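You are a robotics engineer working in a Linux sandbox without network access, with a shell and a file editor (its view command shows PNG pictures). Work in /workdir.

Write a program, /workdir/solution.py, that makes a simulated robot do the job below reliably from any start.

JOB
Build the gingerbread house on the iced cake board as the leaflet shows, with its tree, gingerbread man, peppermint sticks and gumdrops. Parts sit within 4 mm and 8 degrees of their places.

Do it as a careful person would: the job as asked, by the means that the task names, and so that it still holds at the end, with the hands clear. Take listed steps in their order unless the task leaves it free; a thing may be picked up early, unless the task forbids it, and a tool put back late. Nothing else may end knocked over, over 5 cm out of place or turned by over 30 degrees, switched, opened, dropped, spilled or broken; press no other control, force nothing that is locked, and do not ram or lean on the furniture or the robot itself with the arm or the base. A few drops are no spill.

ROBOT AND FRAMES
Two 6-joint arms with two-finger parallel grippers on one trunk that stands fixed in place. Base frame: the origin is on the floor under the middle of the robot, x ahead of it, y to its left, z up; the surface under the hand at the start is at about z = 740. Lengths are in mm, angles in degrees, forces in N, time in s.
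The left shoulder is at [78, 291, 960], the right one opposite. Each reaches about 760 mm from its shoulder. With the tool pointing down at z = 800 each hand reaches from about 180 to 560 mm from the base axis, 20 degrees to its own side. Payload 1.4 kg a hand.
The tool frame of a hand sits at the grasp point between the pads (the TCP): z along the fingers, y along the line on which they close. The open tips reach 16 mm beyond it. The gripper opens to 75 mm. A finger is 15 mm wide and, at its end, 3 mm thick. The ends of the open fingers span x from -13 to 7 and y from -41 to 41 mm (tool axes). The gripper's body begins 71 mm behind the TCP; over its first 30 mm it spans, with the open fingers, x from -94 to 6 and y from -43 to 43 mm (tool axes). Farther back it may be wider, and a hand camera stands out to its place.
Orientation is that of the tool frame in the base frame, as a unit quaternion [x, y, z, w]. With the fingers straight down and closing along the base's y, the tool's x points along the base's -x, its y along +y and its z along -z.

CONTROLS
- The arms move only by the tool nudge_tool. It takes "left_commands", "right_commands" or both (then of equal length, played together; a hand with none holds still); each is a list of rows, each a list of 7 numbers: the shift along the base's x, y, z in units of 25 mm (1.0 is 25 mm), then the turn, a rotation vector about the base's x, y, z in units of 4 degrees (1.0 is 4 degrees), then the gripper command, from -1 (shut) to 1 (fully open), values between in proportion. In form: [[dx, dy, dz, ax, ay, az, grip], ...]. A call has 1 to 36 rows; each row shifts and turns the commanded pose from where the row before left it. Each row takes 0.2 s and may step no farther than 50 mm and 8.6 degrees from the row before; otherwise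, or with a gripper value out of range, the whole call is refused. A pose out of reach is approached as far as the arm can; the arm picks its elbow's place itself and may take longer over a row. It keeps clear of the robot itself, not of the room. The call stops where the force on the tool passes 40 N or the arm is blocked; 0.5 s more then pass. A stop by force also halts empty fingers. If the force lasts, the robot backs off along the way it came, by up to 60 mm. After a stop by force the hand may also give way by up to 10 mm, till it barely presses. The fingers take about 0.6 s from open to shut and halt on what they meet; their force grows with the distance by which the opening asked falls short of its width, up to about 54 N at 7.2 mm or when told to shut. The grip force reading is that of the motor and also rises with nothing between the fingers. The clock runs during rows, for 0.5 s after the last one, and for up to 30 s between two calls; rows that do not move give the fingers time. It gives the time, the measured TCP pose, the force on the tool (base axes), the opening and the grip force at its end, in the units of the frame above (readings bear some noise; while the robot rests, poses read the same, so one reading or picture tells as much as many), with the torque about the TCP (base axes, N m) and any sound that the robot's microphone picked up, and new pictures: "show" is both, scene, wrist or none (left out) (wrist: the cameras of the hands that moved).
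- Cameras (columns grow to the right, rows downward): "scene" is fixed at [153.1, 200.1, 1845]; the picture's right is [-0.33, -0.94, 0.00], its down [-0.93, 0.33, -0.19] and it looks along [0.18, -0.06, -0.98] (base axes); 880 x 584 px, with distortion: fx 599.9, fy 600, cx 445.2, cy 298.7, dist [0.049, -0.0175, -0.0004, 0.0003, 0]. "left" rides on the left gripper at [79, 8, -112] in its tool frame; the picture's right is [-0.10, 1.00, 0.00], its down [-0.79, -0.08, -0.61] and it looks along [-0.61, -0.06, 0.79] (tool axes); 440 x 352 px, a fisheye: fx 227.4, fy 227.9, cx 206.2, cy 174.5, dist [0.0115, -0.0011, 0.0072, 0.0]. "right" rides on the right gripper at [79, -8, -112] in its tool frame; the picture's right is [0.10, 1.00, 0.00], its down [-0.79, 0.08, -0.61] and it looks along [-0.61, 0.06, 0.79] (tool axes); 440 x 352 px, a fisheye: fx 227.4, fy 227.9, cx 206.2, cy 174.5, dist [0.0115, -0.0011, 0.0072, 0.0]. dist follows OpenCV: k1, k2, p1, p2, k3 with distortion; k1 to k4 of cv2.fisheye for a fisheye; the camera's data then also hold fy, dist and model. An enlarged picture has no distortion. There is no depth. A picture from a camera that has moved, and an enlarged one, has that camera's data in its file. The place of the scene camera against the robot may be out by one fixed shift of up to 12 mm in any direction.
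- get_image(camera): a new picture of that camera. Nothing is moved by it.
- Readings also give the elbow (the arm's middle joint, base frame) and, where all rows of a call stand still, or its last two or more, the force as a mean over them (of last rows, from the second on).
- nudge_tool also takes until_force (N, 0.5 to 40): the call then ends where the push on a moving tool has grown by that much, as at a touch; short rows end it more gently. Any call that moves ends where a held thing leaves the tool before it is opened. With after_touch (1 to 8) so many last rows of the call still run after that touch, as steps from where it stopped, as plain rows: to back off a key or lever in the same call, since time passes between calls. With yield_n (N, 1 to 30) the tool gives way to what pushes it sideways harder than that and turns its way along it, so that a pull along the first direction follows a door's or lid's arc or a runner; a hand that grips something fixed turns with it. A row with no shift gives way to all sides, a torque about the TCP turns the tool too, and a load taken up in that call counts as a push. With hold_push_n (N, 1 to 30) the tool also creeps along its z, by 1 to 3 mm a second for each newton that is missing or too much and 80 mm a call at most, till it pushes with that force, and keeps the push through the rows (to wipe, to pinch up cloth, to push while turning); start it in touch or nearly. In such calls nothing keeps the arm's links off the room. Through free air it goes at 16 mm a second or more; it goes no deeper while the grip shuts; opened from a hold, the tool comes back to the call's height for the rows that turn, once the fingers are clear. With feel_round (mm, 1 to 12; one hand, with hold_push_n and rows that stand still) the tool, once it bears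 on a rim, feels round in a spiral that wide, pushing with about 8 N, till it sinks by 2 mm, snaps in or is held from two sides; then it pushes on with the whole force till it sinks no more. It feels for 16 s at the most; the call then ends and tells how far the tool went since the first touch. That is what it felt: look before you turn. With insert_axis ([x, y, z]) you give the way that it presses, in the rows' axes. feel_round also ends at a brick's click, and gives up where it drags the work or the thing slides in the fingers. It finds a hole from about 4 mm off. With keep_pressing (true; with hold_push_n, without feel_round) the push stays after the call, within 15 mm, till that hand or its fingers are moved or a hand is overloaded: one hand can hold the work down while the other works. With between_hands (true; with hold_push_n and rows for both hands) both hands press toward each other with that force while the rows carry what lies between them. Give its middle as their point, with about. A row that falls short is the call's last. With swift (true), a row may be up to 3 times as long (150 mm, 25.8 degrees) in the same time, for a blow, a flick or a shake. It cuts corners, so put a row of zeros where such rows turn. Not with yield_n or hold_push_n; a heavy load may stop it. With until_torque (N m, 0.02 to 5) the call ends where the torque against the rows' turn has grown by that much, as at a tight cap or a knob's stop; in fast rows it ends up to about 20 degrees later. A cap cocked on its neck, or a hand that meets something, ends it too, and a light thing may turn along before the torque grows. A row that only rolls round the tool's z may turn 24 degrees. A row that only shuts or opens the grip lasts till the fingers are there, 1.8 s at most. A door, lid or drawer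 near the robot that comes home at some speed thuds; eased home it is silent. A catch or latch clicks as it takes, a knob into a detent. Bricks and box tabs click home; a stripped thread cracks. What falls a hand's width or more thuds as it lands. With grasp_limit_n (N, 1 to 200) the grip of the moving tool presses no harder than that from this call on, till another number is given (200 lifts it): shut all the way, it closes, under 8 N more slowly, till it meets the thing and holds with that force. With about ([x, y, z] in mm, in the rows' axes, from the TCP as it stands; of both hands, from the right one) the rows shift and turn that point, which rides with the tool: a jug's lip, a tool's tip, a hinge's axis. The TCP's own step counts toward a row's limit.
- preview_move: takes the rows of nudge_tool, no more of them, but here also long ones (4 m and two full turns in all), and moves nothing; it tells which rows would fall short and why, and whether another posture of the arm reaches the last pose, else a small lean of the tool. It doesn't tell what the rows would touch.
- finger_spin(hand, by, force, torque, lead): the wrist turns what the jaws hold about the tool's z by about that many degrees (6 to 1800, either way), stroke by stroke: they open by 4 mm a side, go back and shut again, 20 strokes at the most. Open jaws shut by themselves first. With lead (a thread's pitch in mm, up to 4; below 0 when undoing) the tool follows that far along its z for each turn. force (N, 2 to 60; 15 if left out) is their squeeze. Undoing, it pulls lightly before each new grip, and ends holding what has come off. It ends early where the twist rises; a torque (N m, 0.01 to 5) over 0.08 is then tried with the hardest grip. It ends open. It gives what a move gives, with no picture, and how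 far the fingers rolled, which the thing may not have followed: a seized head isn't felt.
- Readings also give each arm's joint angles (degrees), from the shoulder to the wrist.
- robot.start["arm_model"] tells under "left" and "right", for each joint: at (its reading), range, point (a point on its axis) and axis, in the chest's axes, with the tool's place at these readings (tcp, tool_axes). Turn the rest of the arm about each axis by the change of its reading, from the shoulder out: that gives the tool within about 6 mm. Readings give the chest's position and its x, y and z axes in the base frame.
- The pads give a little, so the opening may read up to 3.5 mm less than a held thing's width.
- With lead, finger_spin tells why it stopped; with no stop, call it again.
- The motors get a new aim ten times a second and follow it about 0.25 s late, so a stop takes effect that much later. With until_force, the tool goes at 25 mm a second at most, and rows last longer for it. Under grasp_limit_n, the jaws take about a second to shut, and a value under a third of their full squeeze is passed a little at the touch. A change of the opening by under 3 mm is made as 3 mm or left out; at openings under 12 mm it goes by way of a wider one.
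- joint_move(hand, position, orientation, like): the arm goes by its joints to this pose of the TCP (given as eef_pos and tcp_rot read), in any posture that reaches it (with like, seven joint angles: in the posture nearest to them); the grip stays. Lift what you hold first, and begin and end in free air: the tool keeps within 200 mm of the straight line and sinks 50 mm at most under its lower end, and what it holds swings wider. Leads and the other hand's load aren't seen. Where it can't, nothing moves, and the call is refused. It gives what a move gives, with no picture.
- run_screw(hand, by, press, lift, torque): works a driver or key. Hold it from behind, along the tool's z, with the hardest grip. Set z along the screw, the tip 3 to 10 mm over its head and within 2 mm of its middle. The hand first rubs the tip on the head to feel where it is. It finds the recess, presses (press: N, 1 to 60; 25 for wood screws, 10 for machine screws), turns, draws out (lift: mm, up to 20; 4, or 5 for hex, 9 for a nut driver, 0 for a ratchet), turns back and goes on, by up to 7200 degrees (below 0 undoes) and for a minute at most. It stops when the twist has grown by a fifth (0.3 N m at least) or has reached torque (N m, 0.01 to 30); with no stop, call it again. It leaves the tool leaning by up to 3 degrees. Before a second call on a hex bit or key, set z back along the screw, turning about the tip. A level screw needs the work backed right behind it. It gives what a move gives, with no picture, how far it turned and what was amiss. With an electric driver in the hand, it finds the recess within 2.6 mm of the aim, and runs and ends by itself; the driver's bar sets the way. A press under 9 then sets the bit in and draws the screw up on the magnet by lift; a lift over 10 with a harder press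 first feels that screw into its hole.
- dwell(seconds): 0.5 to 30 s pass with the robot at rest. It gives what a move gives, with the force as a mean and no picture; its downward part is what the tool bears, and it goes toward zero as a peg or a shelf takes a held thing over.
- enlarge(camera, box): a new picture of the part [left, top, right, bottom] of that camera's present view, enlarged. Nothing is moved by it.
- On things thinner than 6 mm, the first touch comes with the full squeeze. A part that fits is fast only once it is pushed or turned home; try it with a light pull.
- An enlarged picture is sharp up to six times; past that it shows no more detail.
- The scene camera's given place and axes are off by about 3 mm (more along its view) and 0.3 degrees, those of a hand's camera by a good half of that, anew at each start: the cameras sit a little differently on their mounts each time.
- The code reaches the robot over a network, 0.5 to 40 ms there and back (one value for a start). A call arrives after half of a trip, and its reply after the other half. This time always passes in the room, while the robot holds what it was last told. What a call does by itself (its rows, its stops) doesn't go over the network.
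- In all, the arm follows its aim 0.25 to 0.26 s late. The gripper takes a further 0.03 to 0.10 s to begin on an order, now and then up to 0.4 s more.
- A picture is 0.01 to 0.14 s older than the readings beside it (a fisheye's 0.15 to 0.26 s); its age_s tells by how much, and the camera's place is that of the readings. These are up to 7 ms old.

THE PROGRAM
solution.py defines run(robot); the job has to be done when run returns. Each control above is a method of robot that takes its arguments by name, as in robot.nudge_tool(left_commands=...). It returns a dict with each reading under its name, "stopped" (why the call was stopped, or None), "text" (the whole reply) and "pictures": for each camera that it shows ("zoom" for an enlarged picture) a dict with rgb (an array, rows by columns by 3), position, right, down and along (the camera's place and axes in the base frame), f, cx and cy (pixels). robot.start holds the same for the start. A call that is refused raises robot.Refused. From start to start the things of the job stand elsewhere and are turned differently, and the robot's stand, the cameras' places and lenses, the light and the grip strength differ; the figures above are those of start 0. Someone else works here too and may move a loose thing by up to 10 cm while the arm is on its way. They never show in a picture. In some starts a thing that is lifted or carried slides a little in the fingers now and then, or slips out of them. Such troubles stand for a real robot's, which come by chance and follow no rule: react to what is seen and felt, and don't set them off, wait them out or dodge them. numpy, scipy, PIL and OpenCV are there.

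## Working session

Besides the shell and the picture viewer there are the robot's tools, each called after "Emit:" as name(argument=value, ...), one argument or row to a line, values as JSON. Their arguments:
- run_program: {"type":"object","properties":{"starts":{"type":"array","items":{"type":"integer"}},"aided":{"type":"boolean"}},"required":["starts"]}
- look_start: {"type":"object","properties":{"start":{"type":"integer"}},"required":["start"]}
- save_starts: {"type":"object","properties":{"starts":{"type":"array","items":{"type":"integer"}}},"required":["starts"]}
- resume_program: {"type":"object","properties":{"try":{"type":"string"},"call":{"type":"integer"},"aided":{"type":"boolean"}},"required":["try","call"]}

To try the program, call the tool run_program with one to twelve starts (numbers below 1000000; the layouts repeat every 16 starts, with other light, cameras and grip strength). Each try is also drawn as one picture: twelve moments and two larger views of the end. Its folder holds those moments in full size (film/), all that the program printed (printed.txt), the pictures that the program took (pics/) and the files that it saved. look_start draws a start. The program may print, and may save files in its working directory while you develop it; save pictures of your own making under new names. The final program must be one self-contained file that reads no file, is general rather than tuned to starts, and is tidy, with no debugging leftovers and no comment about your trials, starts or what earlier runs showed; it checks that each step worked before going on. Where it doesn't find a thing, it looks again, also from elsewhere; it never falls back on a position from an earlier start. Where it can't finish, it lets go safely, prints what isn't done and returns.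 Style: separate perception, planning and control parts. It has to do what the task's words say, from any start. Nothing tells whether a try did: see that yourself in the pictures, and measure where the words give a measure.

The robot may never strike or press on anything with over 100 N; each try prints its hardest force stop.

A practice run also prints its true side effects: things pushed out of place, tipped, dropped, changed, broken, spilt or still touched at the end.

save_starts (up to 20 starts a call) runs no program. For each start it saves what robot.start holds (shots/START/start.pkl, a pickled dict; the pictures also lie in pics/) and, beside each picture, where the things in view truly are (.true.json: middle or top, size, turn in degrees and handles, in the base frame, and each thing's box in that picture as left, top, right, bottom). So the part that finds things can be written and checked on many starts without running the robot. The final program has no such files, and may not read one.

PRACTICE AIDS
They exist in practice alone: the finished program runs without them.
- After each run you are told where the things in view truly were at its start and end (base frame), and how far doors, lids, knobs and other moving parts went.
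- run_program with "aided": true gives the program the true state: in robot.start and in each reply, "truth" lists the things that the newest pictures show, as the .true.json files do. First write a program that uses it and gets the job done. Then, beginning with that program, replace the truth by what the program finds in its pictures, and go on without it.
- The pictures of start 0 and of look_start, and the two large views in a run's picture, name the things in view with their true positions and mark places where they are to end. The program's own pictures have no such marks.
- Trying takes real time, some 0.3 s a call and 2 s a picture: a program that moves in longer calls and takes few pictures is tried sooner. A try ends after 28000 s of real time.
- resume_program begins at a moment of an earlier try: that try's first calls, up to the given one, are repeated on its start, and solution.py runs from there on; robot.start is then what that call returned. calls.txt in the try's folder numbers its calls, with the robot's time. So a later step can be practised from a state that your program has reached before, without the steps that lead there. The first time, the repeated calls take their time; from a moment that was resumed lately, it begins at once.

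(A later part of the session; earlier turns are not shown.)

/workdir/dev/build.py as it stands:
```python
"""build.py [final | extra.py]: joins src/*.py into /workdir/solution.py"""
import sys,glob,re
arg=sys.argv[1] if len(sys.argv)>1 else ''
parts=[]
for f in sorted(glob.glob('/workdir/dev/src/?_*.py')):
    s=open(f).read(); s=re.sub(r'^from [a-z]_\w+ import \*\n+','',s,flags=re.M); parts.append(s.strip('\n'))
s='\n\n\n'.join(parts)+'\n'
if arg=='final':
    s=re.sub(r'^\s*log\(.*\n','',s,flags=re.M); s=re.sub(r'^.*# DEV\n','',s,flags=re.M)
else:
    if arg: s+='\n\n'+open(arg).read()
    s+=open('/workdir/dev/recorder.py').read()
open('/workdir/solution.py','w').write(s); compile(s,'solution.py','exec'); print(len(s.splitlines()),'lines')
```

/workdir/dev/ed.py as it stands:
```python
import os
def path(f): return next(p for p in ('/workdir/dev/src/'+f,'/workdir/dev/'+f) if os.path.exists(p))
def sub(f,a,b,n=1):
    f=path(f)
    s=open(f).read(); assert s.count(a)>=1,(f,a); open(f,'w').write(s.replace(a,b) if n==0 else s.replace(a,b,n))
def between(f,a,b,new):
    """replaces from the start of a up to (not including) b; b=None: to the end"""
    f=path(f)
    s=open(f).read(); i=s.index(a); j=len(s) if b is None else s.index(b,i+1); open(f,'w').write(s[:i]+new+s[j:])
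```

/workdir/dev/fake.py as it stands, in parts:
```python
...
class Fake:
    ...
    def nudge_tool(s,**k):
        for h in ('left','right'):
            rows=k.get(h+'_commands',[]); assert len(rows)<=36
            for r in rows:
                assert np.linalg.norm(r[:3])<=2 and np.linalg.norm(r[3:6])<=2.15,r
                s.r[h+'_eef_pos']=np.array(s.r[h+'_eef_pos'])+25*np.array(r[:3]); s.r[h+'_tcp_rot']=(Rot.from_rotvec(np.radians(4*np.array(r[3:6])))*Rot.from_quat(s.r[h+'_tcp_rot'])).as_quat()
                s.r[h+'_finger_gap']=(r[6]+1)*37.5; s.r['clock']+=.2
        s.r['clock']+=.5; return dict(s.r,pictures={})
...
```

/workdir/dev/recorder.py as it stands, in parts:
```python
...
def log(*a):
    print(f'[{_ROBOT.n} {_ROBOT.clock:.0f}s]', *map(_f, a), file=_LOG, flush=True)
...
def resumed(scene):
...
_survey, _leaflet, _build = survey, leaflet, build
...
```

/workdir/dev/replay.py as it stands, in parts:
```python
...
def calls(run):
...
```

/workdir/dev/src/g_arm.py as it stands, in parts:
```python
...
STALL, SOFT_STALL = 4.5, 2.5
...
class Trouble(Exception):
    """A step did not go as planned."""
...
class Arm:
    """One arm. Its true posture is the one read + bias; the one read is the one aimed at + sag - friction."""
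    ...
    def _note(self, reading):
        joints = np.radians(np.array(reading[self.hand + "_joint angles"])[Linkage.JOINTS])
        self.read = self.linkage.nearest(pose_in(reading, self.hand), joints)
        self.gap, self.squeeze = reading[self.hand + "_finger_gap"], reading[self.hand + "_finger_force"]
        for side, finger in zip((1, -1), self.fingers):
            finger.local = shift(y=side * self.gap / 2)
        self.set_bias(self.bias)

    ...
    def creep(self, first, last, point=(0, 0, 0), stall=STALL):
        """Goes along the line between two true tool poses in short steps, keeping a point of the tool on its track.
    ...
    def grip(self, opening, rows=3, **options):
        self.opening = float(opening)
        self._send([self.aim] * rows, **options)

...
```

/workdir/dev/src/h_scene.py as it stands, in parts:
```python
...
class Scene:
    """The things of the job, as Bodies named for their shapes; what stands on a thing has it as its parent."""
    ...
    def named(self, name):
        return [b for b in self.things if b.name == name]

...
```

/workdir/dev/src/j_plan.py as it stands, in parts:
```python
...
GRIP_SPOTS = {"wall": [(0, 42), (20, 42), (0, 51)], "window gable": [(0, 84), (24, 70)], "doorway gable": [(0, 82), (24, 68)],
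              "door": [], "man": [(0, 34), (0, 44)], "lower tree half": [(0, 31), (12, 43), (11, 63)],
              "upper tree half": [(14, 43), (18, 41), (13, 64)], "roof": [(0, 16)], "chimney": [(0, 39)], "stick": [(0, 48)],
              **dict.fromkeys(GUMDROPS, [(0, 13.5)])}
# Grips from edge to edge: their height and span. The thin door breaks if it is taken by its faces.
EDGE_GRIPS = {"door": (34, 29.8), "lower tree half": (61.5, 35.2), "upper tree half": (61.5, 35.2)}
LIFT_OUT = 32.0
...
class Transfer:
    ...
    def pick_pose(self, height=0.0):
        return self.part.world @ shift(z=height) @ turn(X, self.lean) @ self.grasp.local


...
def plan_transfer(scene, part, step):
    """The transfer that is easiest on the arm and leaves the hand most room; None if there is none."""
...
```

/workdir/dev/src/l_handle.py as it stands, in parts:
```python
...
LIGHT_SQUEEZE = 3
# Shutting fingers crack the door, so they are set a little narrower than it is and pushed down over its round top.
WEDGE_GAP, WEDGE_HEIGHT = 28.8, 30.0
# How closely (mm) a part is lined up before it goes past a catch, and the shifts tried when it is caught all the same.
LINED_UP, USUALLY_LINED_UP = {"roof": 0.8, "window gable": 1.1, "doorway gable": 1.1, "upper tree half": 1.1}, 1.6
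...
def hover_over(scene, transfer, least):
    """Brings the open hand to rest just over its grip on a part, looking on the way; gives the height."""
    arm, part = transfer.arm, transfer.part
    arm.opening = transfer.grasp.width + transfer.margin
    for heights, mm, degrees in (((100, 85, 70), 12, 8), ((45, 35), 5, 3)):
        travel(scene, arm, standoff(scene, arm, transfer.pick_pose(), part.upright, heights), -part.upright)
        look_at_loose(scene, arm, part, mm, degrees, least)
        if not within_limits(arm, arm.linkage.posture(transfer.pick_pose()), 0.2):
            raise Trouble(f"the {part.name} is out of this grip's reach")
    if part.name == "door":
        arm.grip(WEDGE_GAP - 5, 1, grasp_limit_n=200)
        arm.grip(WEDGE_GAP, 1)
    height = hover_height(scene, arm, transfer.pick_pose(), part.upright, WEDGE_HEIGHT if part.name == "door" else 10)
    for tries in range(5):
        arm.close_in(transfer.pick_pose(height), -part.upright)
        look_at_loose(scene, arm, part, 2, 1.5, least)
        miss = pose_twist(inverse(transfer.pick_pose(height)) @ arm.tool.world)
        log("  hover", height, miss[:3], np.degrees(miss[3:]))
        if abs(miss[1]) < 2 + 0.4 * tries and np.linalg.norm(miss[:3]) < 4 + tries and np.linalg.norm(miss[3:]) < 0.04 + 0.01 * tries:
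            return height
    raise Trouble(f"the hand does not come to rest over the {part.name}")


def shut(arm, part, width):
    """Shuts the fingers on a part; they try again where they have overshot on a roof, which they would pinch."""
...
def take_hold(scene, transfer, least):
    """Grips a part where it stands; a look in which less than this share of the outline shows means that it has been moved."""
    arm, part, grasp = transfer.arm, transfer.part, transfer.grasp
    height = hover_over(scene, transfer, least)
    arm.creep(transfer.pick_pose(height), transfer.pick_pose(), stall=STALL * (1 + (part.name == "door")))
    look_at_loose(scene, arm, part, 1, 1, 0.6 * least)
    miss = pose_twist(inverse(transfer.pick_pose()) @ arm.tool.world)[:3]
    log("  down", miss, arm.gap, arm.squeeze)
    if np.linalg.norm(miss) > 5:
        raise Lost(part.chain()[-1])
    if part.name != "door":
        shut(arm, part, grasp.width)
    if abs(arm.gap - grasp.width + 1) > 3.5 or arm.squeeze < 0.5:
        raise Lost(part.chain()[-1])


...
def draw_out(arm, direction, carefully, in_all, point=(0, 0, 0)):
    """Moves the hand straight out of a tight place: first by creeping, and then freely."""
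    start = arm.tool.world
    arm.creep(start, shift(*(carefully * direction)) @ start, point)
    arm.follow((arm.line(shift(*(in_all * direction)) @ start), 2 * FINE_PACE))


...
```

```bash
cd /workdir/runs; for s in 49 51 52 53 54 55 58 59 60 63; do echo -n "$s: "; awk '/PLAN/{p=substr($4,1,4) substr($5,1,1)} /gripped/{printf "%s %.1f/%.0f", p, $4, $5; printf " "} /lifted/{printf "(%.0f) ", $5}' 038_start$s/log.txt; echo; done; for r in 031_start41 033_start33 034_start33; do echo $r; grep -v -E "creep|look|scatter" $r/log.txt | sed -E 's/^\[([0-9]+) [0-9]+s\] +//' | cut -c1-200 | head -50; done
```

```text
49: walll 3.6/12 (13) walll 3.6/14 (13) windg 4.0/13 (14) doorg 4.0/12 (12) roofr 19.8/4 (4) roofl 18.8/6 (6) lowet 5.6/9 (9) chimr 28.4/8 (8) manl 4.0/13 (12) uppet 4.0/13 (14) yellg 18.5/7 (6) greeg 19.1/3 (4) redg 18.5/7 (8) sticr 7.3/24 (24) sticr 6.3/9 (9) 
51: walll 3.9/16 (16) walll 4.2/16 (17) windg 4.2/17 (17) doorg 5.4/13 (14) roofl 19.8/5 (4) roofr 19.2/6 (6) lowet 5.4/14 (15) chimr 29.1/4 (4) chimr 24.3/7 chimr 29.1/4 (3) manl 4.5/15 (16) uppet 4.2/15 (16) yellg 18.9/4 (4) greeg 18.6/4 (5) redg 18.6/4 (5) sticr 7.8/22 (22) sticr 6.3/35 (9) 
52: walll 3.7/16 (16) walll 4.0/16 (17) (10) windg 4.3/16 (12) doorg 4.0/15 (16) roofr 19.5/5 (5) roofr 19.5/6 lowet 4.7/16 (16) manl 4.3/16 (16) uppet 4.3/16 (15) greeg 18.9/5 (5) redg 18.3/7 (6) sticr 6.2/36 (36) sticr 8.1/23 (24) 
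53: walll 5.3/13 (13) walll 3.7/13 (13) (5) windg 4.1/13 (14) doorg 3.9/12 (12) roofr 19.0/8 roofr 19.2/7 roofr 19.4/6 (6) roofl 19.4/4 (3) roofl 19.2/6 (6) lowet 5.4/10 (10) chimr 29.1/4 (4) manl 3.9/13 (13) uppet 3.7/12 (12) greeg 18.9/6 (6) redg 18.9/5 (5) sticr 5.8/42 (9) sticr 6.5/9 (10) 
54:  21.1/6 walll 3.8/17 (17) walll 3.8/17 (18) windg 4.5/17 (16) doorg 4.5/17 (16) roofr 20.0/3 (3) roofl 19.4/5 (5) lowet 35.0/2 (3) chimr 34.7/5 (5) manl 5.3/16 (16) uppet 34.2/6 (6) uppet 5.6/11 (11) yellg 18.6/5 (5) greeg 18.9/7 (6) redg 18.7/5 (5) sticr 7.8/22 (23) sticr 6.2/37 (37) 
55: walll 4.3/16 (16) walll 5.3/14 (15) windg 5.3/12 (12) doorg 4.2/16 (16) roofr 19.3/6 roofr 19.9/4 (3) roofl 19.2/5 (5) lowet 34.2/5 (6) chimr 28.8/5 (5) manl 4.3/16 (16) uppet 4.1/15 (15) yellg 18.9/7 (6) greeg 18.9/5 (4) redg 18.8/4 (5) sticr 7.7/22 (22) sticr 6.4/8 (8) 
58: walll 3.4/13 (14) walll 4.2/14 (14) (6) windg 3.8/13 (13) doorg 4.9/13 (13) roofl 19.4/5 (5) roofr 19.0/7 roofr 19.4/7 roofr 19.8/4 (4) lowet 3.4/12 (12) lowet 0.0/2 lowet 0.0/11 lowet 0.0/10 lowet 0.0/10 chimr 28.9/6 (5) manl 4.2/12 (13) yellg 18.6/7 (7) greeg 19.0/8 (7) redg 20.5/2 (7) sticr 8.7/8 (8) sticl 8.0/25 (24) 
59:  20.8/7 walll 4.0/14 (13) walll 3.8/13 (13) windg 3.8/13 (13) doorg 3.8/11 (12) roofr 19.2/7 roofr 19.4/7 roofr 20.0/3 (3) roofr 19.2/7 roofr 19.2/6 roofr 19.2/6 (7) lowet 4.4/12 (12) chimr 29.0/4 (4) manl 4.0/12 (12) uppet 4.0/12 (12) yellg 18.8/4 (6) greeg 18.6/6 (5) redg 18.4/4 (5) redg 18.8/5 (5) sticr 7.6/23 (23) sticr 6.0/41 (8) 
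60:  21.1/5 walll 4.2/16 (16) walll 3.6/16 (17) walll 3.6/15 (16) (6) windg 3.9/16 (16) windg 3.9/16 (17) doorg 4.7/16 (16) roofr 19.5/5 (4) roofl 19.0/6 roofl 20.0/2 (1) lowet 34.6/3 (3) chimr 34.6/5 (6) manl 4.2/16 (16) yellg 18.7/5 (6) greeg 19.0/6 (6) redg 19.0/6 (6) sticr 8.3/21 (22) sticr 7.0/28 (29) 
63: walll 4.3/16 (16) walll 4.9/16 (16) windg 4.5/17 (16) doorg 4.3/15 (16) roofr 19.2/6 roofr 19.3/5 (6) roofr 19.6/5 (4) lowet 34.2/5 (4) chimr 34.6/6 (5) manl 4.8/16 (16) uppet 4.6/16 (16) yellg 18.9/6 (5) greeg 19.0/6 (5) redg 19.0/5 (6) sticr 8.4/22 (21) sticr 6.6/35 (35) 
031_start41
resumed /workdir/runs/029_start41/state_417.npy 0.58
PLAN chimney right [0.0 1.0 0.0] [0.3 0.0 -1.0] 30
seek chimney ((0.89,519,-436,20),(0.24,514,-438,122))
hover 10.00 [0.6 0.7 -0.0] [-0.2 0.1 -0.0]
TEST 1 4 34.10 (28.30,3.40,1.90,None) (28.80,5.70,1.00,None)
TEST 1 8 37.70 (28.60,7.40,1.90,None) (28.80,5.90,1.00,None)
TEST 1 20 49.70 (29.30,3.10,2.10,None) (29.30,2.80,1.00,None)
TEST 2 4 34.30 (28.60,6.20,1.70,None) (28.60,5.90,1.00,None)
TEST 2 8 37.70 (28.80,6.20,1.30,None) (28.80,5.80,1.00,None)
TEST 2 20 49.70 (28.80,5.60,2.30,None) (28.80,5.60,1.00,None)
TEST 3 4 33.60 (28.30,7.40,1.80,None) (28.60,6.00,0.90,None)
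TEST 3 8 38.40 (29.00,3.60,1.40,None) (29.00,3.70,0.90,None)
TEST 3 20 50.20 (28.80,4.40,2.10,None) (28.80,3.70,0.90,None)
TEST 5 4 33.80 (28.30,8.40,1.10,None) (28.30,8.20,0.90,None)
TEST 5 8 38.40 (29.00,3.80,1.30,None) (29.00,3.60,1.00,None)
TEST 5 20 49.90 (28.80,4.50,2.10,None) (28.80,4.20,1.00,None)
TEST 7 4 33.80 (28.80,5.30,1.20,None) (28.80,5.60,0.90,None)
TEST 7 8 37.90 (28.80,5.40,1.40,None) (28.80,5.70,0.90,None)
TEST 7 20 49.70 (28.80,5.20,2.20,None) (28.80,5.60,0.90,None)
TEST 1 4 33.60 (30.00,1.00,1.00,None) (30.00,1.10,0.90,None)
TEST 1 8 37.90 (29.30,2.20,1.10,None) (29.30,1.60,0.90,None)
TEST 1 20 50.40 (29.50,1.10,2.10,None) (29.50,1.30,1.00,None)
TEST 2 4 34.60 (28.60,5.70,1.10,None) (28.60,6.00,1.00,None)
TEST 2 8 37.70 (28.80,6.30,1.40,None) (28.80,5.90,0.90,None)
TEST 2 20 49.70 (29.30,2.80,2.20,None) (29.30,2.30,0.90,None)
TEST 3 4 34.30 (28.60,7.00,1.20,None) (28.60,7.50,0.90,None)
TEST 3 8 38.40 (29.00,3.10,1.30,None) (29.00,2.90,0.90,None)
TEST 3 20 50.20 (28.80,4.60,2.10,None) (28.80,4.60,0.90,None)
TEST 5 4 33.80 (28.30,7.70,1.10,None) (28.30,8.20,1.00,None)
TEST 5 8 38.40 (29.00,3.80,1.30,None) (29.00,3.70,1.00,None)
TEST 5 20 49.90 (28.80,4.40,2.10,None) (28.80,4.20,1.00,None)
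TEST 7 4 33.80 (28.30,8.00,1.20,None) (28.30,8.50,0.90,None)
TEST 7 8 38.40 (28.10,11.50,1.60,None) (28.10,11.40,0.90,None)
TEST 7 20 49.90 (28.80,4.70,2.10,None) (28.80,5.10,0.90,None)
TEST 1 4 33.80 (28.60,5.50,2.10,None) (28.80,5.30,1.00,None)
TEST 1 8 38.60 (29.30,3.40,1.30,None) (29.30,2.00,1.00,None)
TEST 1 20 50.20 (28.80,4.30,2.10,None) (28.80,3.60,1.00,None)
TEST 2 4 33.80 (28.80,5.10,1.20,None) (28.80,4.60,0.90,None)
TEST 2 8 37.90 (28.80,4.90,1.40,None) (28.80,5.20,0.90,None)
TEST 2 20 50.60 (29.30,2.60,2.20,None) (29.30,3.00,0.90,None)
TEST 3 4 34.30 (29.00,3.30,0.90,None) (29.00,3.20,0.90,None)
TEST 3 8 37.90 (28.80,4.20,1.30,None) (28.80,4.30,1.00,None)
TEST 3 20 49.90 (28.80,5.20,2.10,None) (28.80,5.10,1.00,None)
TEST 5 4 34.80 (28.80,4.90,1.10,None) (28.80,5.10,1.00,None)
TEST 5 8 38.60 (28.30,7.20,1.90,None) (28.30,7.00,1.00,None)
TEST 5 20 50.40 (28.80,3.00,2.10,None) (28.80,3.40,1.00,None)
TEST 7 4 33.80 (28.30,7.70,1.10,None) (28.30,7.30,1.00,None)
TEST 7 8 38.40 (27.80,10.70,1.30,None) (27.80,10.50,1.00,None)
TEST 7 20 49.90 (28.30,8.30,2.20,None) (28.30,8.60,0.90,None)
TEST 1 4 34.30 (28.80,4.70,1.20,None) (28.80,3.70,0.90,None)
033_start33
resumed /workdir/runs/029_start33/state_185.npy 0.39
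PLAN door left [-1.0 0.0 0.0] [0.0 0.5 -0.9] 29.80
hover 10.00 [-0.7 1.0 0.1] [0.4 -0.2 -0.1]
CRASH 25.60 stopped in row 1 (left hand): the held thing left the tool; the commanded pose is now the measured one 1.40
Traceback (most recent call last):
  File "solution.py", line 2155, in run
    try: _run(_ROBOT)
         ~~~~^^^^^^^^
  File "solution.py", line 2032, in run
    b = g(0, 1, grasp_limit_n=limit)
  File "solution.py", line 2026, in g
    if "crash" in r["text"]: log("CRASH", r[h + "_finger_gap"], r["stopped"], r["clock"] - t); raise Trouble("crash")
                                                                                               ^^^^^^^^^^^^^^^^^^^^^^
<run_path>.Trouble: crash
034_start33
resumed /workdir/runs/029_start33/state_185.npy 0.39
hover 10.00 [-0.4 0.4 -0.9] [-0.1 -0.3 -0.0]
TEST 1 tree 42.60 (35.60,0.70,1.10,None) (35.60,0.80,0.90,None)
TEST 1 tree 41.60 (35.00,1.70,1.50,None) (35.00,2.50,0.90,None)
TEST 1 tree 42.00 (33.80,5.40,1.10,None) (33.60,6.80,1.50,None)
TEST 1 tree 41.60 (35.00,2.10,1.10,None) (35.00,2.10,0.90,None)
TEST 1 tree 42.00 (35.20,1.50,1.10,None) (35.20,1.20,1.00,None)
TEST 1 tree 42.20 (35.60,0.80,1.10,None) (35.60,1.60,0.90,None)
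TEST 1 tree 42.40 (35.60,0.90,1.30,None) (35.60,1.00,0.90,None)
TEST 1 tree 41.60 (35.60,0.20,1.10,None) (32.80,21.40,1.00,None)
TEST 3 tree 42.40 (33.80,6.30,1.30,None) (33.80,6.80,0.90,None)
TEST 3 tree 41.80 (33.80,6.10,1.10,None) (33.80,6.10,0.90,None)
TEST 3 tree 41.80 (32.80,13.80,1.70,None) (33.60,6.80,0.90,None)
TEST 3 tree 41.60 (33.80,7.10,1.10,None) (33.80,6.40,0.90,None)
TEST 3 tree 41.80 (33.80,6.20,1.10,None) (33.80,6.80,0.90,None)
TEST 3 tree 41.80 (32.80,13.80,1.60,None) (33.60,6.10,0.90,None)
TEST 3 tree 41.60 (33.80,6.50,1.10,None) (33.80,6.50,0.90,None)
TEST 3 tree 41.80 (32.80,13.10,1.60,None) (33.60,8.10,0.90,None)
PLAN door left [-1.0 0.0 0.0] [0.0 0.5 -0.9] 29.80
hover 10.00 [-0.1 0.0 -0.4] [0.4 -0.1 -0.1]
TEST 200 34.50 30.40 (30.60,0.10,0.90,None) (30.60,0.10,0.90,None)
TEST 200 34.50 30.20 (30.60,0.00,0.70,None) (30.60,0.00,0.70,None)
TEST 200 34.50 30.00 (29.60,0.10,0.90,None) (29.60,0.10,0.90,None)
TEST 200 34.50 29.80 (29.60,0.00,0.90,None) (29.60,0.00,0.90,None)
TEST 200 34.50 29.60 (29.60,0.10,0.90,None) (29.60,0.10,0.90,None)
TEST 200 34.50 29.40 (29.60,0.00,0.90,None) (29.60,0.00,0.90,None)
TEST 200 34.50 29.20 (29.60,0.10,0.90,None) (29.60,0.10,0.90,None)
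TEST 200 34.50 29.00 (28.60,0.00,0.90,None) (28.60,0.00,0.90,None)
TEST 200 34.50 28.80 (28.60,0.10,0.70,None) (28.60,0.10,0.70,None)
TEST 200 34.50 28.60 (28.60,0.10,0.70,None) (28.60,0.10,0.70,None)
TEST 200 24.50 30.40 (30.60,0.00,0.90,None) (30.60,0.00,0.90,None)
TEST 200 24.50 30.20 (30.60,0.00,0.90,None) (30.60,0.00,0.90,None)
TEST 200 24.50 30.00 (29.60,0.10,0.80,None) (29.60,0.10,0.80,None)
TEST 200 24.50 29.80 (29.60,0.00,0.70,None) (29.60,0.00,0.70,None)
TEST 200 24.50 29.60 (29.60,0.00,0.70,None) (29.60,0.00,0.70,None)
TEST 200 24.50 29.40 (29.60,0.00,0.70,None) (29.60,0.00,0.70,None)
TEST 200 24.50 29.20 (29.60,0.00,0.90,None) (29.60,0.00,0.90,None)
TEST 200 24.50 29.00 (28.60,0.10,0.90,None) (28.60,0.10,0.90,None)
TEST 200 24.50 28.80 (28.60,0.10,0.90,None) (28.60,0.10,0.90,None)
TEST 200 24.50 28.60 (28.60,0.00,1.30,None) (28.60,0.00,1.30,None)
TEST 2 34.50 30.40 (28.60,0.10,1.20,None) (28.60,0.10,1.20,None)
TEST 2 34.50 30.20 (30.60,0.10,0.70,None) (30.60,0.10,0.70,None)
TEST 2 34.50 30.00 (30.60,0.10,0.90,None) (30.60,0.10,0.90,None)
TEST 2 34.50 29.80 (28.60,0.00,0.90,None) (28.60,0.00,0.90,None)
TEST 2 34.50 29.60 (27.60,0.00,0.90,None) (27.60,0.00,0.90,None)
TEST 2 34.50 29.40 (28.60,0.10,0.70,None) (28.60,0.10,0.70,None)
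TEST 2 34.50 29.20 (27.60,0.00,0.90,None) (27.60,0.00,0.90,None)
TEST 2 34.50 29.00 (27.60,0.00,0.70,None) (27.60,0.00,0.70,None)
TEST 2 34.50 28.80 (27.60,0.20,0.70,None) (27.60,0.20,0.70,None)
TEST 2 34.50 28.60 (27.60,0.00,0.90,None) (27.60,0.00,0.90,None)
```

```bash
cd /workdir/dev; cat > /tmp/t.py <<'E'
from replay import *
for run in ('030_start41','032_start41'):
    d,c=calls(run); print('==',run); last=None; out=[]
    for n,name,args,r in c:
        if name=='nudge_tool':
            h='right' if 'right_commands' in args else 'left'
            g=(args[h+'_commands'][-1][6]+1)*37.5
            key=(round(g,1),args.get('grasp_limit_n'))
            if key!=last or r[h+'_finger_force']>1:
                out.append(f"{n}: ask{g:.1f} L{args.get('grasp_limit_n','')} r{len(args[h+'_commands'])} -> {r[h+'_finger_gap']:.1f}/{r[h+'_finger_force']:.1f} t{r['clock']-t:.1f}")
            last=key
        t=r.get('clock',0) or t if n else r['clock']
    print(' | '.join(out[:70]))
d,c=calls('038_start55')
for n,name,args,r in c:
    if n in (201,202,203): print(r['text'][:900],'\n')
E
./py /tmp/t.py
```

```text
== 030_start41
418: ask39.5 L r20 -> 40.1/0.1 t11.1 | 429: ask0.0 L1 r3 -> 19.4/5.2 t3.3 | 430: ask0.0 L r3 -> 19.4/5.8 t1.2 | 432: ask27.5 L r3 -> 25.4/0.0 t3.0 | 433: ask0.0 L2 r3 -> 19.9/3.2 t1.5 | 434: ask0.0 L r3 -> 19.9/3.0 t1.2 | 436: ask27.5 L r3 -> 27.8/0.1 t1.9 | 437: ask0.0 L3 r3 -> 19.7/4.3 t1.7 | 438: ask0.0 L r3 -> 19.7/4.5 t1.2 | 440: ask27.5 L r3 -> 27.6/0.0 t2.3 | 441: ask0.0 L5 r3 -> 19.7/3.6 t1.7 | 442: ask0.0 L r3 -> 19.7/3.0 t1.2 | 444: ask27.5 L r3 -> 27.6/0.0 t2.0 | 445: ask0.0 L7 r3 -> 19.7/5.1 t1.6 | 446: ask0.0 L r3 -> 19.7/4.5 t1.1 | 448: ask27.5 L r3 -> 27.6/0.0 t2.5 | 449: ask19.5 L16 r3 -> 19.7/3.9 t1.4 | 450: ask19.5 L r3 -> 19.7/3.9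 t1.1 | 452: ask27.5 L r3 -> 27.8/0.0 t2.1 | 453: ask19.0 L16 r3 -> 16.3/44.0 t1.5
== 032_start41
418: ask50.0 L r22 -> 49.9/0.1 t6.3 | 428: ask40.0 L200 r2 -> 40.1/0.1 t1.0 | 429: ask34.0 L r2 -> 34.1/0.0 t0.9 | 430: ask29.5 L r1 -> 29.3/2.4 t1.0 | 431: ask29.5 L r2 -> 29.3/2.2 t0.9 | 432: ask38.0 L r2 -> 38.4/0.1 t1.1 | 433: ask29.5 L r1 -> 29.5/1.2 t1.0 | 434: ask29.5 L r2 -> 29.5/1.4 t0.9 | 435: ask50.0 L r2 -> 49.7/0.1 t1.3 | 436: ask29.5 L r1 -> 30.0/1.2 t5.6 | 437: ask29.5 L r2 -> 30.0/1.2 t0.9 | 438: ask34.0 L r2 -> 33.8/0.1 t1.1 | 439: ask29.0 L r1 -> 29.3/2.4 t0.8 | 440: ask29.0 L r2 -> 29.3/2.5 t0.9 | 441: ask38.0 L r2 -> 38.4/0.0 t1.0 | 442: ask29.0 L r1 -> 28.3/9.3 t1.1 | 443: ask29.0 L r2 -> 28.3/8.7 t0.9 | 444: ask50.0 L r2 -> 50.4/0.0 t1.2 | 445: ask29.0 L r1 -> 28.3/8.7 t1.1 | 446: ask29.0 L r2 -> 28.3/9.1 t1.0 | 447: ask34.0 L r2 -> 34.3/0.1 t1.1 | 448: ask28.5 L r1 -> 29.0/3.8 t0.9 | 449: ask28.5 L r2 -> 29.0/3.6 t1.0 | 450: ask38.0 L r2 -> 38.2/0.0 t1.1 | 451: ask28.5 L r1 -> 28.8/4.8 t0.9 | 452: ask28.5 L r2 -> 28.8/5.1 t1.0 | 453: ask50.0 L r2 -> 49.9/0.1 t1.1 | 454: ask28.5 L r1 -> 28.3/9.3 t1.0 | 455: ask28.5 L r2 -> 28.3/9.1 t1.0 | 456: ask34.0 L r2 -> 34.3/0.0 t0.9 | 457: ask28.0 L r1 -> 27.8/0.0 t1.0 | 459: ask38.0 L r2 -> 37.9/0.0 t1.0 | 460: ask28.0 L r1 -> 27.8/0.1 t0.9 | 462: ask50.0 L r2 -> 49.9/0.1 t1.1 | 463: ask28.0 L r1 -> 27.8/0.0 t0.9 | 465: ask34.1 L r2 -> 33.8/0.2 t1.1 | 466: ask29.5 L r3 -> 30.0/0.0 t1.4 | 468: ask38.1 L r2 -> 37.9/0.0 t1.1 | 469: ask29.5 L r3 -> 30.0/0.1 t1.4 | 471: ask50.1 L r2 -> 49.9/0.1 t1.2 | 472: ask29.5 L r3 -> 30.0/0.0 t1.3 | 474: ask34.1 L r2 -> 33.8/0.0 t1.0 | 475: ask29.0 L r3 -> 28.8/0.1 t1.3 | 477: ask38.1 L r2 -> 37.9/0.1 t0.9 | 478: ask29.0 L r3 -> 28.8/0.2 t1.6 | 480: ask50.1 L r2 -> 49.9/0.0 t1.1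 | 481: ask29.0 L r3 -> 28.8/0.0 t1.4 | 483: ask34.1 L r2 -> 33.8/0.2 t1.1 | 484: ask28.5 L r3 -> 28.8/0.0 t1.2 | 486: ask38.1 L r2 -> 37.9/0.1 t1.2 | 487: ask28.5 L r3 -> 28.8/0.0 t1.1 | 489: ask50.1 L r2 -> 49.9/0.0 t1.2 | 490: ask28.5 L r3 -> 28.8/0.1 t1.3 | 492: ask34.1 L r2 -> 33.8/0.0 t1.1 | 493: ask28.0 L r3 -> 27.8/0.0 t1.3 | 495: ask38.1 L r2 -> 37.9/0.2 t1.1 | 496: ask28.0 L r3 -> 27.8/0.1 t1.4 | 498: ask50.1 L r2 -> 49.9/0.0 t1.1 | 499: ask28.0 L r3 -> 27.8/0.0 t1.4 | 501: ask34.3 L r2 -> 33.8/0.1 t1.2 | 502: ask29.5 L r1 -> 30.0/0.1 t0.7 | 504: ask38.3 L r2 -> 37.9/0.1 t1.4 | 505: ask29.5 L r1 -> 30.0/0.1 t1.1 | 507: ask50.3 L r2 -> 49.9/0.0 t1.1 | 508: ask29.5 L r1 -> 30.0/0.2 t1.0 | 510: ask34.3 L r2 -> 33.8/0.1 t1.1 | 511: ask29.0 L r1 -> 28.8/0.0 t0.8 | 513: ask38.3 L r2 -> 37.9/0.0 t1.1 | 514: ask29.0 L r1 -> 28.8/0.1 t0.8 | 516: ask50.3 L r2 -> 49.9/0.2 t1.2
clock: 321.9
left_eef_pos: [437.3, 428.9, 804.1]
left_tcp_rot: [-0.006, 0.997, 0.0, 0.073]
left_wrist_force: [-0.3, 0.2, 0.7]
left_ft_torque: [-0.04, 0.0, -0.02]
left_finger_gap: 29.3
left_finger_force: 0.0
left_joint angles: [-18.0, 38.4, 0.0, 93.3, 40.2, 87.4, -17.2]
left_elbow: [234.9, 357.0, 1167.1]
right_eef_pos: [473.6, -137.4, 978.1]
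right_tcp_rot: [-0.537, 0.735, 0.271, 0.313]
right_wrist_force: [0.7, -0.1, 0.1]
right_ft_torque: [-0.01, 0.02, 0.07]
right_finger_gap: 75.0
right_finger_force: 0.1
right_joint angles: [9.7, 22.1, 0.0, 85.4, 48.5, 45.9, -52.7]
right_elbow: [178.2, -280.1, 1205.1]
left joints allow a turn about the tool's z of: [100.0, -140.0]
chest position: [-0.1, 0.0, 960.0]
chest axes: [[1.0, 0.0, 0.0], [0.0, 1.0, 0.0], [0.0, 0.0, 1.0]] 

clock: 323.1
left_eef_pos: [436.5, 429.1, 799.9]
left_tcp_rot: [-0.007, 0.997, 0.0, 0.072]
left_wrist_force: [-2.1, 0.3, 1.1]
left_ft_torque: [-0.01, 0.03, -0.02]
left_finger_gap: 27.4
left_finger_force: 4.8
left_joint angles: [-18.1, 38.8, 0.0, 93.8, 39.5, 87.6, -17.2]
left_elbow: [236.0, 357.9, 1165.8]
right_eef_pos: [473.6, -137.4, 978.1]
right_tcp_rot: [-0.537, 0.735, 0.271, 0.313]
right_wrist_force: [-0.1, 0.0, -0.3]
right_ft_torque: [0.03, 0.01, 0.01]
right_finger_gap: 75.0
right_finger_force: 0.2
right_joint angles: [9.7, 22.1, 0.0, 85.4, 48.5, 45.9, -52.7]
right_elbow: [178.2, -280.1, 1205.1]
left joints allow a turn about the tool's z of: [100.0, -140.0]
chest position: [-0.1, 0.0, 960.0]
chest axes: [[1.0, 0.0, 0.0], [0.0, 1.0, 0.0], [0.0, 0.0, 1.0]]
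heard: crash 

clock: 323.8
left_eef_pos: [437.7, 428.8, 797.9]
left_tcp_rot: [-0.005, 0.997, 0.001, 0.074]
left_wrist_force: [-0.6, 0.8, 0.4]
left_ft_torque: [-0.03, 0.03, -0.03]
left_finger_gap: 28.4
left_finger_force: 0.1
left_joint angles: [-17.9, 39.1, 0.0, 93.8, 39.0, 87.6, -17.1]
left_elbow: [236.9, 357.1, 1164.9]
right_eef_pos: [473.6, -137.4, 978.0]
right_tcp_rot: [-0.537, 0.735, 0.271, 0.313]
right_wrist_force: [-0.2, -0.4, 1.0]
right_ft_torque: [0.03, 0.01, 0.02]
right_finger_gap: 75.0
right_finger_force: 0.2
right_joint angles: [9.7, 22.1, 0.0, 85.4, 48.5, 45.9, -52.7]
right_elbow: [178.2, -280.1, 1205.1]
left joints allow a turn about the tool's z of: [100.0, -140.0]
chest position: [-0.1, 0.0, 960.0]
chest axes: [[1.0, 0.0, 0.0], [0.0, 1.0, 0.0], [0.0, 0.0, 1.0]] 
```

```bash
cd /workdir/dev
cat > /tmp/e.py <<'E'
from ed import *
sub('l_handle.py','''    if part.name == "door":
        arm.grip(WEDGE_GAP - 5, 1, grasp_limit_n=200)
        arm.grip(WEDGE_GAP, 1)
''','')
sub('l_handle.py','WEDGE_HEIGHT if part.name == "door" else 10','10')
sub('l_handle.py',', stall=STALL * (1 + (part.name == "door")))',')')
sub('l_handle.py','''    if part.name != "door":
        shut(arm, part, grasp.width)''','''    shut(arm, part, grasp.width)''')
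sub('l_handle.py','''# Shutting fingers crack the door, so they are set a little narrower than it is and pushed down over its round top.
WEDGE_GAP, WEDGE_HEIGHT = 28.8, 30.0
''','')
sub('j_plan.py','"door": (34, 29.8)','"door": (32, 29.8)')
E
./py /tmp/e.py; grep STATE ../runs/038_start55/log.txt | head -4; grep -h -A6 "PLAN door " ../runs/029_*/log.txt | grep -c .; for r in ../runs/029_*; do awk '/PLAN door /{f=1} f&&/gripped/{print $3,$4,$5; exit}' $r/log.txt; done
cat > /tmp/exp.py <<'E'
def run(robot):
    scene = Scene([Arm(robot, hand) for hand in ("left", "right")]); resumed(scene)
    GRIP_SPOTS["lower tree half"] = []
    steps = {s.name: s for g in _leaflet() for s in g}
    def g(arm, ask, rows=1, **k):
        t = robot.clock; arm.opening = ask
        r = robot.nudge_tool(**{arm.hand + "_commands": [[0] * 6 + [2 * ask / 75 - 1]] * rows}, **k); arm._note(r)
        if "crash" in r["text"] or r["stopped"]: log("CRASH", ask, arm.gap, arm.squeeze, r["stopped"]); raise Trouble("crash")
        return f"{arm.gap:.1f}/{arm.squeeze:.1f}"
    def down(name, k=0):
        part = scene.named(name)[k]; t = plan_transfer(scene, part, steps[name])
        h = hover_over(scene, t, 0.5); t.arm.creep(t.pick_pose(h), t.pick_pose()); log("DOWN", name, t.arm.hand, t.grasp.width); return t.arm, t
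    def away(arm, t):
        arm.grip(t.grasp.width + 14); draw_out(arm, Z, 14, 60)
    try:
        arm, t = down("stick")
        for limit in (8, 10, 14, 18):
            for first in (30, 20, 14):
                g(arm, first, 2); log("STICK limit", limit, "from", first, g(arm, 0, 1, grasp_limit_n=limit), g(arm, 0, 1), g(arm, 0, 3))
        for ask in (10, 9.5, 9, 8.5, 8, 7.5, 7, 6.5):
            out = []
            for first in (13, 15, 20):
                g(arm, first + 4, 1, grasp_limit_n=200); g(arm, first); out += [first, g(arm, ask), g(arm, ask)]
            log("STICK ask", ask, *out)
        away(arm, t)
    except Trouble as e: log("T", e)
    try:
        arm, t = down("lower tree half")
        for ask in (35.5, 35, 34.6, 34.2, 33.8, 33.4, 33, 32.5):
            out = []
            for up in (3.2, 4.5, 6.2, 9):
                g(arm, ask + up + 4, 1, grasp_limit_n=200); g(arm, ask + up); out += [up, g(arm, ask), g(arm, ask)]
            log("TREE ask", ask, *out)
        away(arm, t)
    except Trouble as e: log("T", e); away(arm, t)
    arm, t = down("door")
    for ask in (30, 29.7, 29.4, 29.1, 28.8, 28.5, 28.2, 27.9):
        out = []
        for up in (3.2, 3.2, 4.5, 6.2):
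            g(arm, ask + up + 4, 1, grasp_limit_n=200); g(arm, ask + up); out += [up, g(arm, ask), g(arm, ask)]
        log("DOOR ask", ask, *out)
E
./py build.py /tmp/exp.py
```

```text
[79 174s] STATE 79 cpu 57.82
[135 248s] STATE 135 cpu 71.58
[187 305s] STATE 187 cpu 79.97
[362 519s] STATE 362 cpu 95.20
119
gripped 29.60 8.00
gripped 0.00 11.60
gripped 29.80 7.60
gripped 29.90 2.90
gripped 29.80 4.30
gripped 29.50 7.60
gripped 29.80 6.40
gripped 29.80 5.00
gripped 29.70 4.80
gripped 29.60 8.50
2548 lines
```

Emit:
resume_program(
  try="038_start55",
  call=187,
  aided=true,
)

```text
start 55: the program ran to its end; ended at 563 s after 245 calls; force stops 0; side effects: ginger door broken; ginger stick1 broken; picture: runs/039_start55/film.png
truly, at the start (base frame, mm): iced cake board middle [498.0, -6.0, 752.0], turned -86.0 degrees; gingerbread wall middle [378.0, 252.0, 779.0], turned -91.0 degrees; doorway gable middle [482.0, 251.0, 801.0], turned -91.0 degrees; tree half middle [542.0, 425.0, 789.0], turned -90.0 degrees; gingerbread roof middle [397.0, -452.0, 752.0], turned -179.0 degrees; gingerbread wall middle [430.0, 251.0, 779.0], turned -91.0 degrees; window gable middle [534.0, 250.0, 801.0], turned -91.0 degrees; tree half middle [594.0, 425.0, 789.0], turned -90.0 degrees; gingerbread roof middle [451.0, -231.0, 752.0], turned 1.0 degrees; gingerbread door cookie middle [438.0, 424.0, 773.0], turned -90.0 degrees; gingerbread man middle [490.0, 424.0, 778.0], turned -90.0 degrees; gingerbread chimney middle [591.0, -425.0, 763.0], turned -7.0 degrees; peppermint stick middle [544.0, -187.0, 775.0], turned -102.0 degrees; peppermint stick middle [535.0, -226.0, 775.0], turned -102.0 degrees; red gumdrop middle [630.0, -324.0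, 750.0], turned -72.0 degrees; green gumdrop middle [606.0, -222.0, 750.0], turned 71.0 degrees
truly, at the end (base frame, mm): iced cake board middle [498.0, -6.0, 752.0], turned -86.0 degrees; gingerbread wall middle [515.0, 66.0, 781.0], turned 4.0 degrees; doorway gable middle [482.0, 251.0, 801.0], turned -91.0 degrees; tree half middle [542.0, 424.0, 789.0], turned -90.0 degrees; gingerbread roof middle [397.0, -452.0, 752.0], turned -179.0 degrees; gingerbread wall middle [521.0, -19.0, 781.0], turned 4.0 degrees; window gable middle [534.0, 250.0, 801.0], turned -91.0 degrees; tree half middle [594.0, 425.0, 789.0], turned -90.0 degrees; gingerbread roof middle [451.0, -231.0, 752.0], turned 1.0 degrees; gingerbread door cookie middle [10850.0, 10200.0, -59975.0], turned -90.0 degrees; gingerbread man middle [490.0, 424.0, 778.0], turned -90.0 degrees; gingerbread chimney middle [591.0, -425.0, 763.0], turned -7.0 degrees; peppermint stick middle [544.0, -187.0, 775.0], turned -102.0 degrees; peppermint stick middle [535.0, -225.0, 775.0], turned -106.0 degrees; red gumdrop middle [630.0, -324.0, 750.0], turned -72.0 degrees; green gumdrop middle [606.0, -222.0, 750.0], turned 71.0 degrees
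CRASH <run_path>.Trouble: crash
```

```bash
cd /workdir/runs; grep -E "STICK|TREE|DOOR|CRASH|DOWN| T " 039_start55/log.txt | sed -E 's/^\[([0-9]+) [0-9]+s\] +/\1 /; s/\.00//g; s/([0-9]\.[0-9])0 /\1 /g'
```

```text
198 DOWN stick right 10
202 STICK limit 8 from 30 8.3/16.5 8.3/17.1 8.3/16.9
206 STICK limit 8 from 20 8.1/17.8 8.1/18.5 8.1/18.7
210 STICK limit 8 from 14 8.0/19.0 8.0/19.0 7.8/19.5
214 STICK limit 10 from 30 8.3/11.8 8.3/11.9 8.3/12.2
218 STICK limit 10 from 20 8.4/10.0 8.4/9.3 8.4/9.9
222 STICK limit 10 from 14 8.4/9.2 8.4/9.1 8.4/8.7
226 STICK limit 14 from 30 7.3/23.8 7.3/23.5 7.3/23.9
230 STICK limit 14 from 20 6.4/30.0 6.4/29.9 6.4/30.0
234 STICK limit 14 from 14 6.2/16.8 6.2/16.8 6.2/17.1
238 STICK limit 18 from 30 6.0/27.3 6.0/26.9 6.0/26.2
242 STICK limit 18 from 20 5.7/16.8 5.7/16.9 5.7/16.7
246 STICK limit 18 from 14 5.3/17.6 5.3/17.6 5.3/17.0
258 STICK ask 10 13 10.4/0.0 10.4/0.0 15 10.4/0.0 10.4/0.1 20 10.4/0.0 10.4/0.0
270 STICK ask 9.5 13 8.7/0.0 8.7/0.1 15 9.2/0.2 9.2/0.0 20 8.7/0.1 8.7/0.1
282 STICK ask 9 13 9.4/0.1 9.4/0.0 15 8.8/0.1 8.8/0.1 20 9.7/0.0 9.7/0.1
294 STICK ask 8.5 13 9.2/0.1 9.2/0.0 15 8.4/0.1 8.4/0.1 20 8.7/0.0 8.7/0.1
306 STICK ask 8 13 7.4/0.0 7.4/0.1 15 8.8/0.1 8.8/0.1 20 7.6/0.0 7.6/0.1
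318 STICK ask 7.5 13 7.3/0.0 7.3/0.1 15 6.7/1.0 6.7/1.1 20 7.4/0.0 7.4/0.1
330 STICK ask 7 13 6.9/0.0 6.9/0.2 15 7.6/0.0 7.6/0.0 20 7.0/0.0 7.0/0.1
342 STICK ask 6.5 13 6.4/2.3 6.4/2.4 15 6.9/0.0 6.9/0.1 20 6.4/2.8 6.4/2.9
358 DOWN lower tree half left 35.20
374 TREE ask 35.5 3.2 35.6/1.2 35.6/1.2 4.5 35.6/1.4 35.6/1.0 6.2 35.7/0.9 35.7/1.0 9 35.8/0.4 35.8/0.1
377 CRASH 35 35.1 2.4 stopped in row 1 (left hand): the held thing left the tool; the commanded pose is now the measured one
377 T crash
393 DOWN door left 29.80
409 DOOR ask 30 3.2 30.2/0.1 30.2/0.1 3.2 30.2/0.0 30.2/0.0 4.5 30.2/0.0 30.2/0.1 6.2 30.2/0.1 30.2/0.1
425 DOOR ask 29.7 3.2 30.2/0.1 30.2/0.0 3.2 30.2/0.0 30.2/0.1 4.5 30.2/0.1 30.2/0.1 6.2 30.2/0.0 30.2/0.1
432 CRASH 29.4 29.5 0 None
    if "crash" in r["text"] or r["stopped"]: log("CRASH", ask, arm.gap, arm.squeeze, r["stopped"]); raise Trouble("crash")
```

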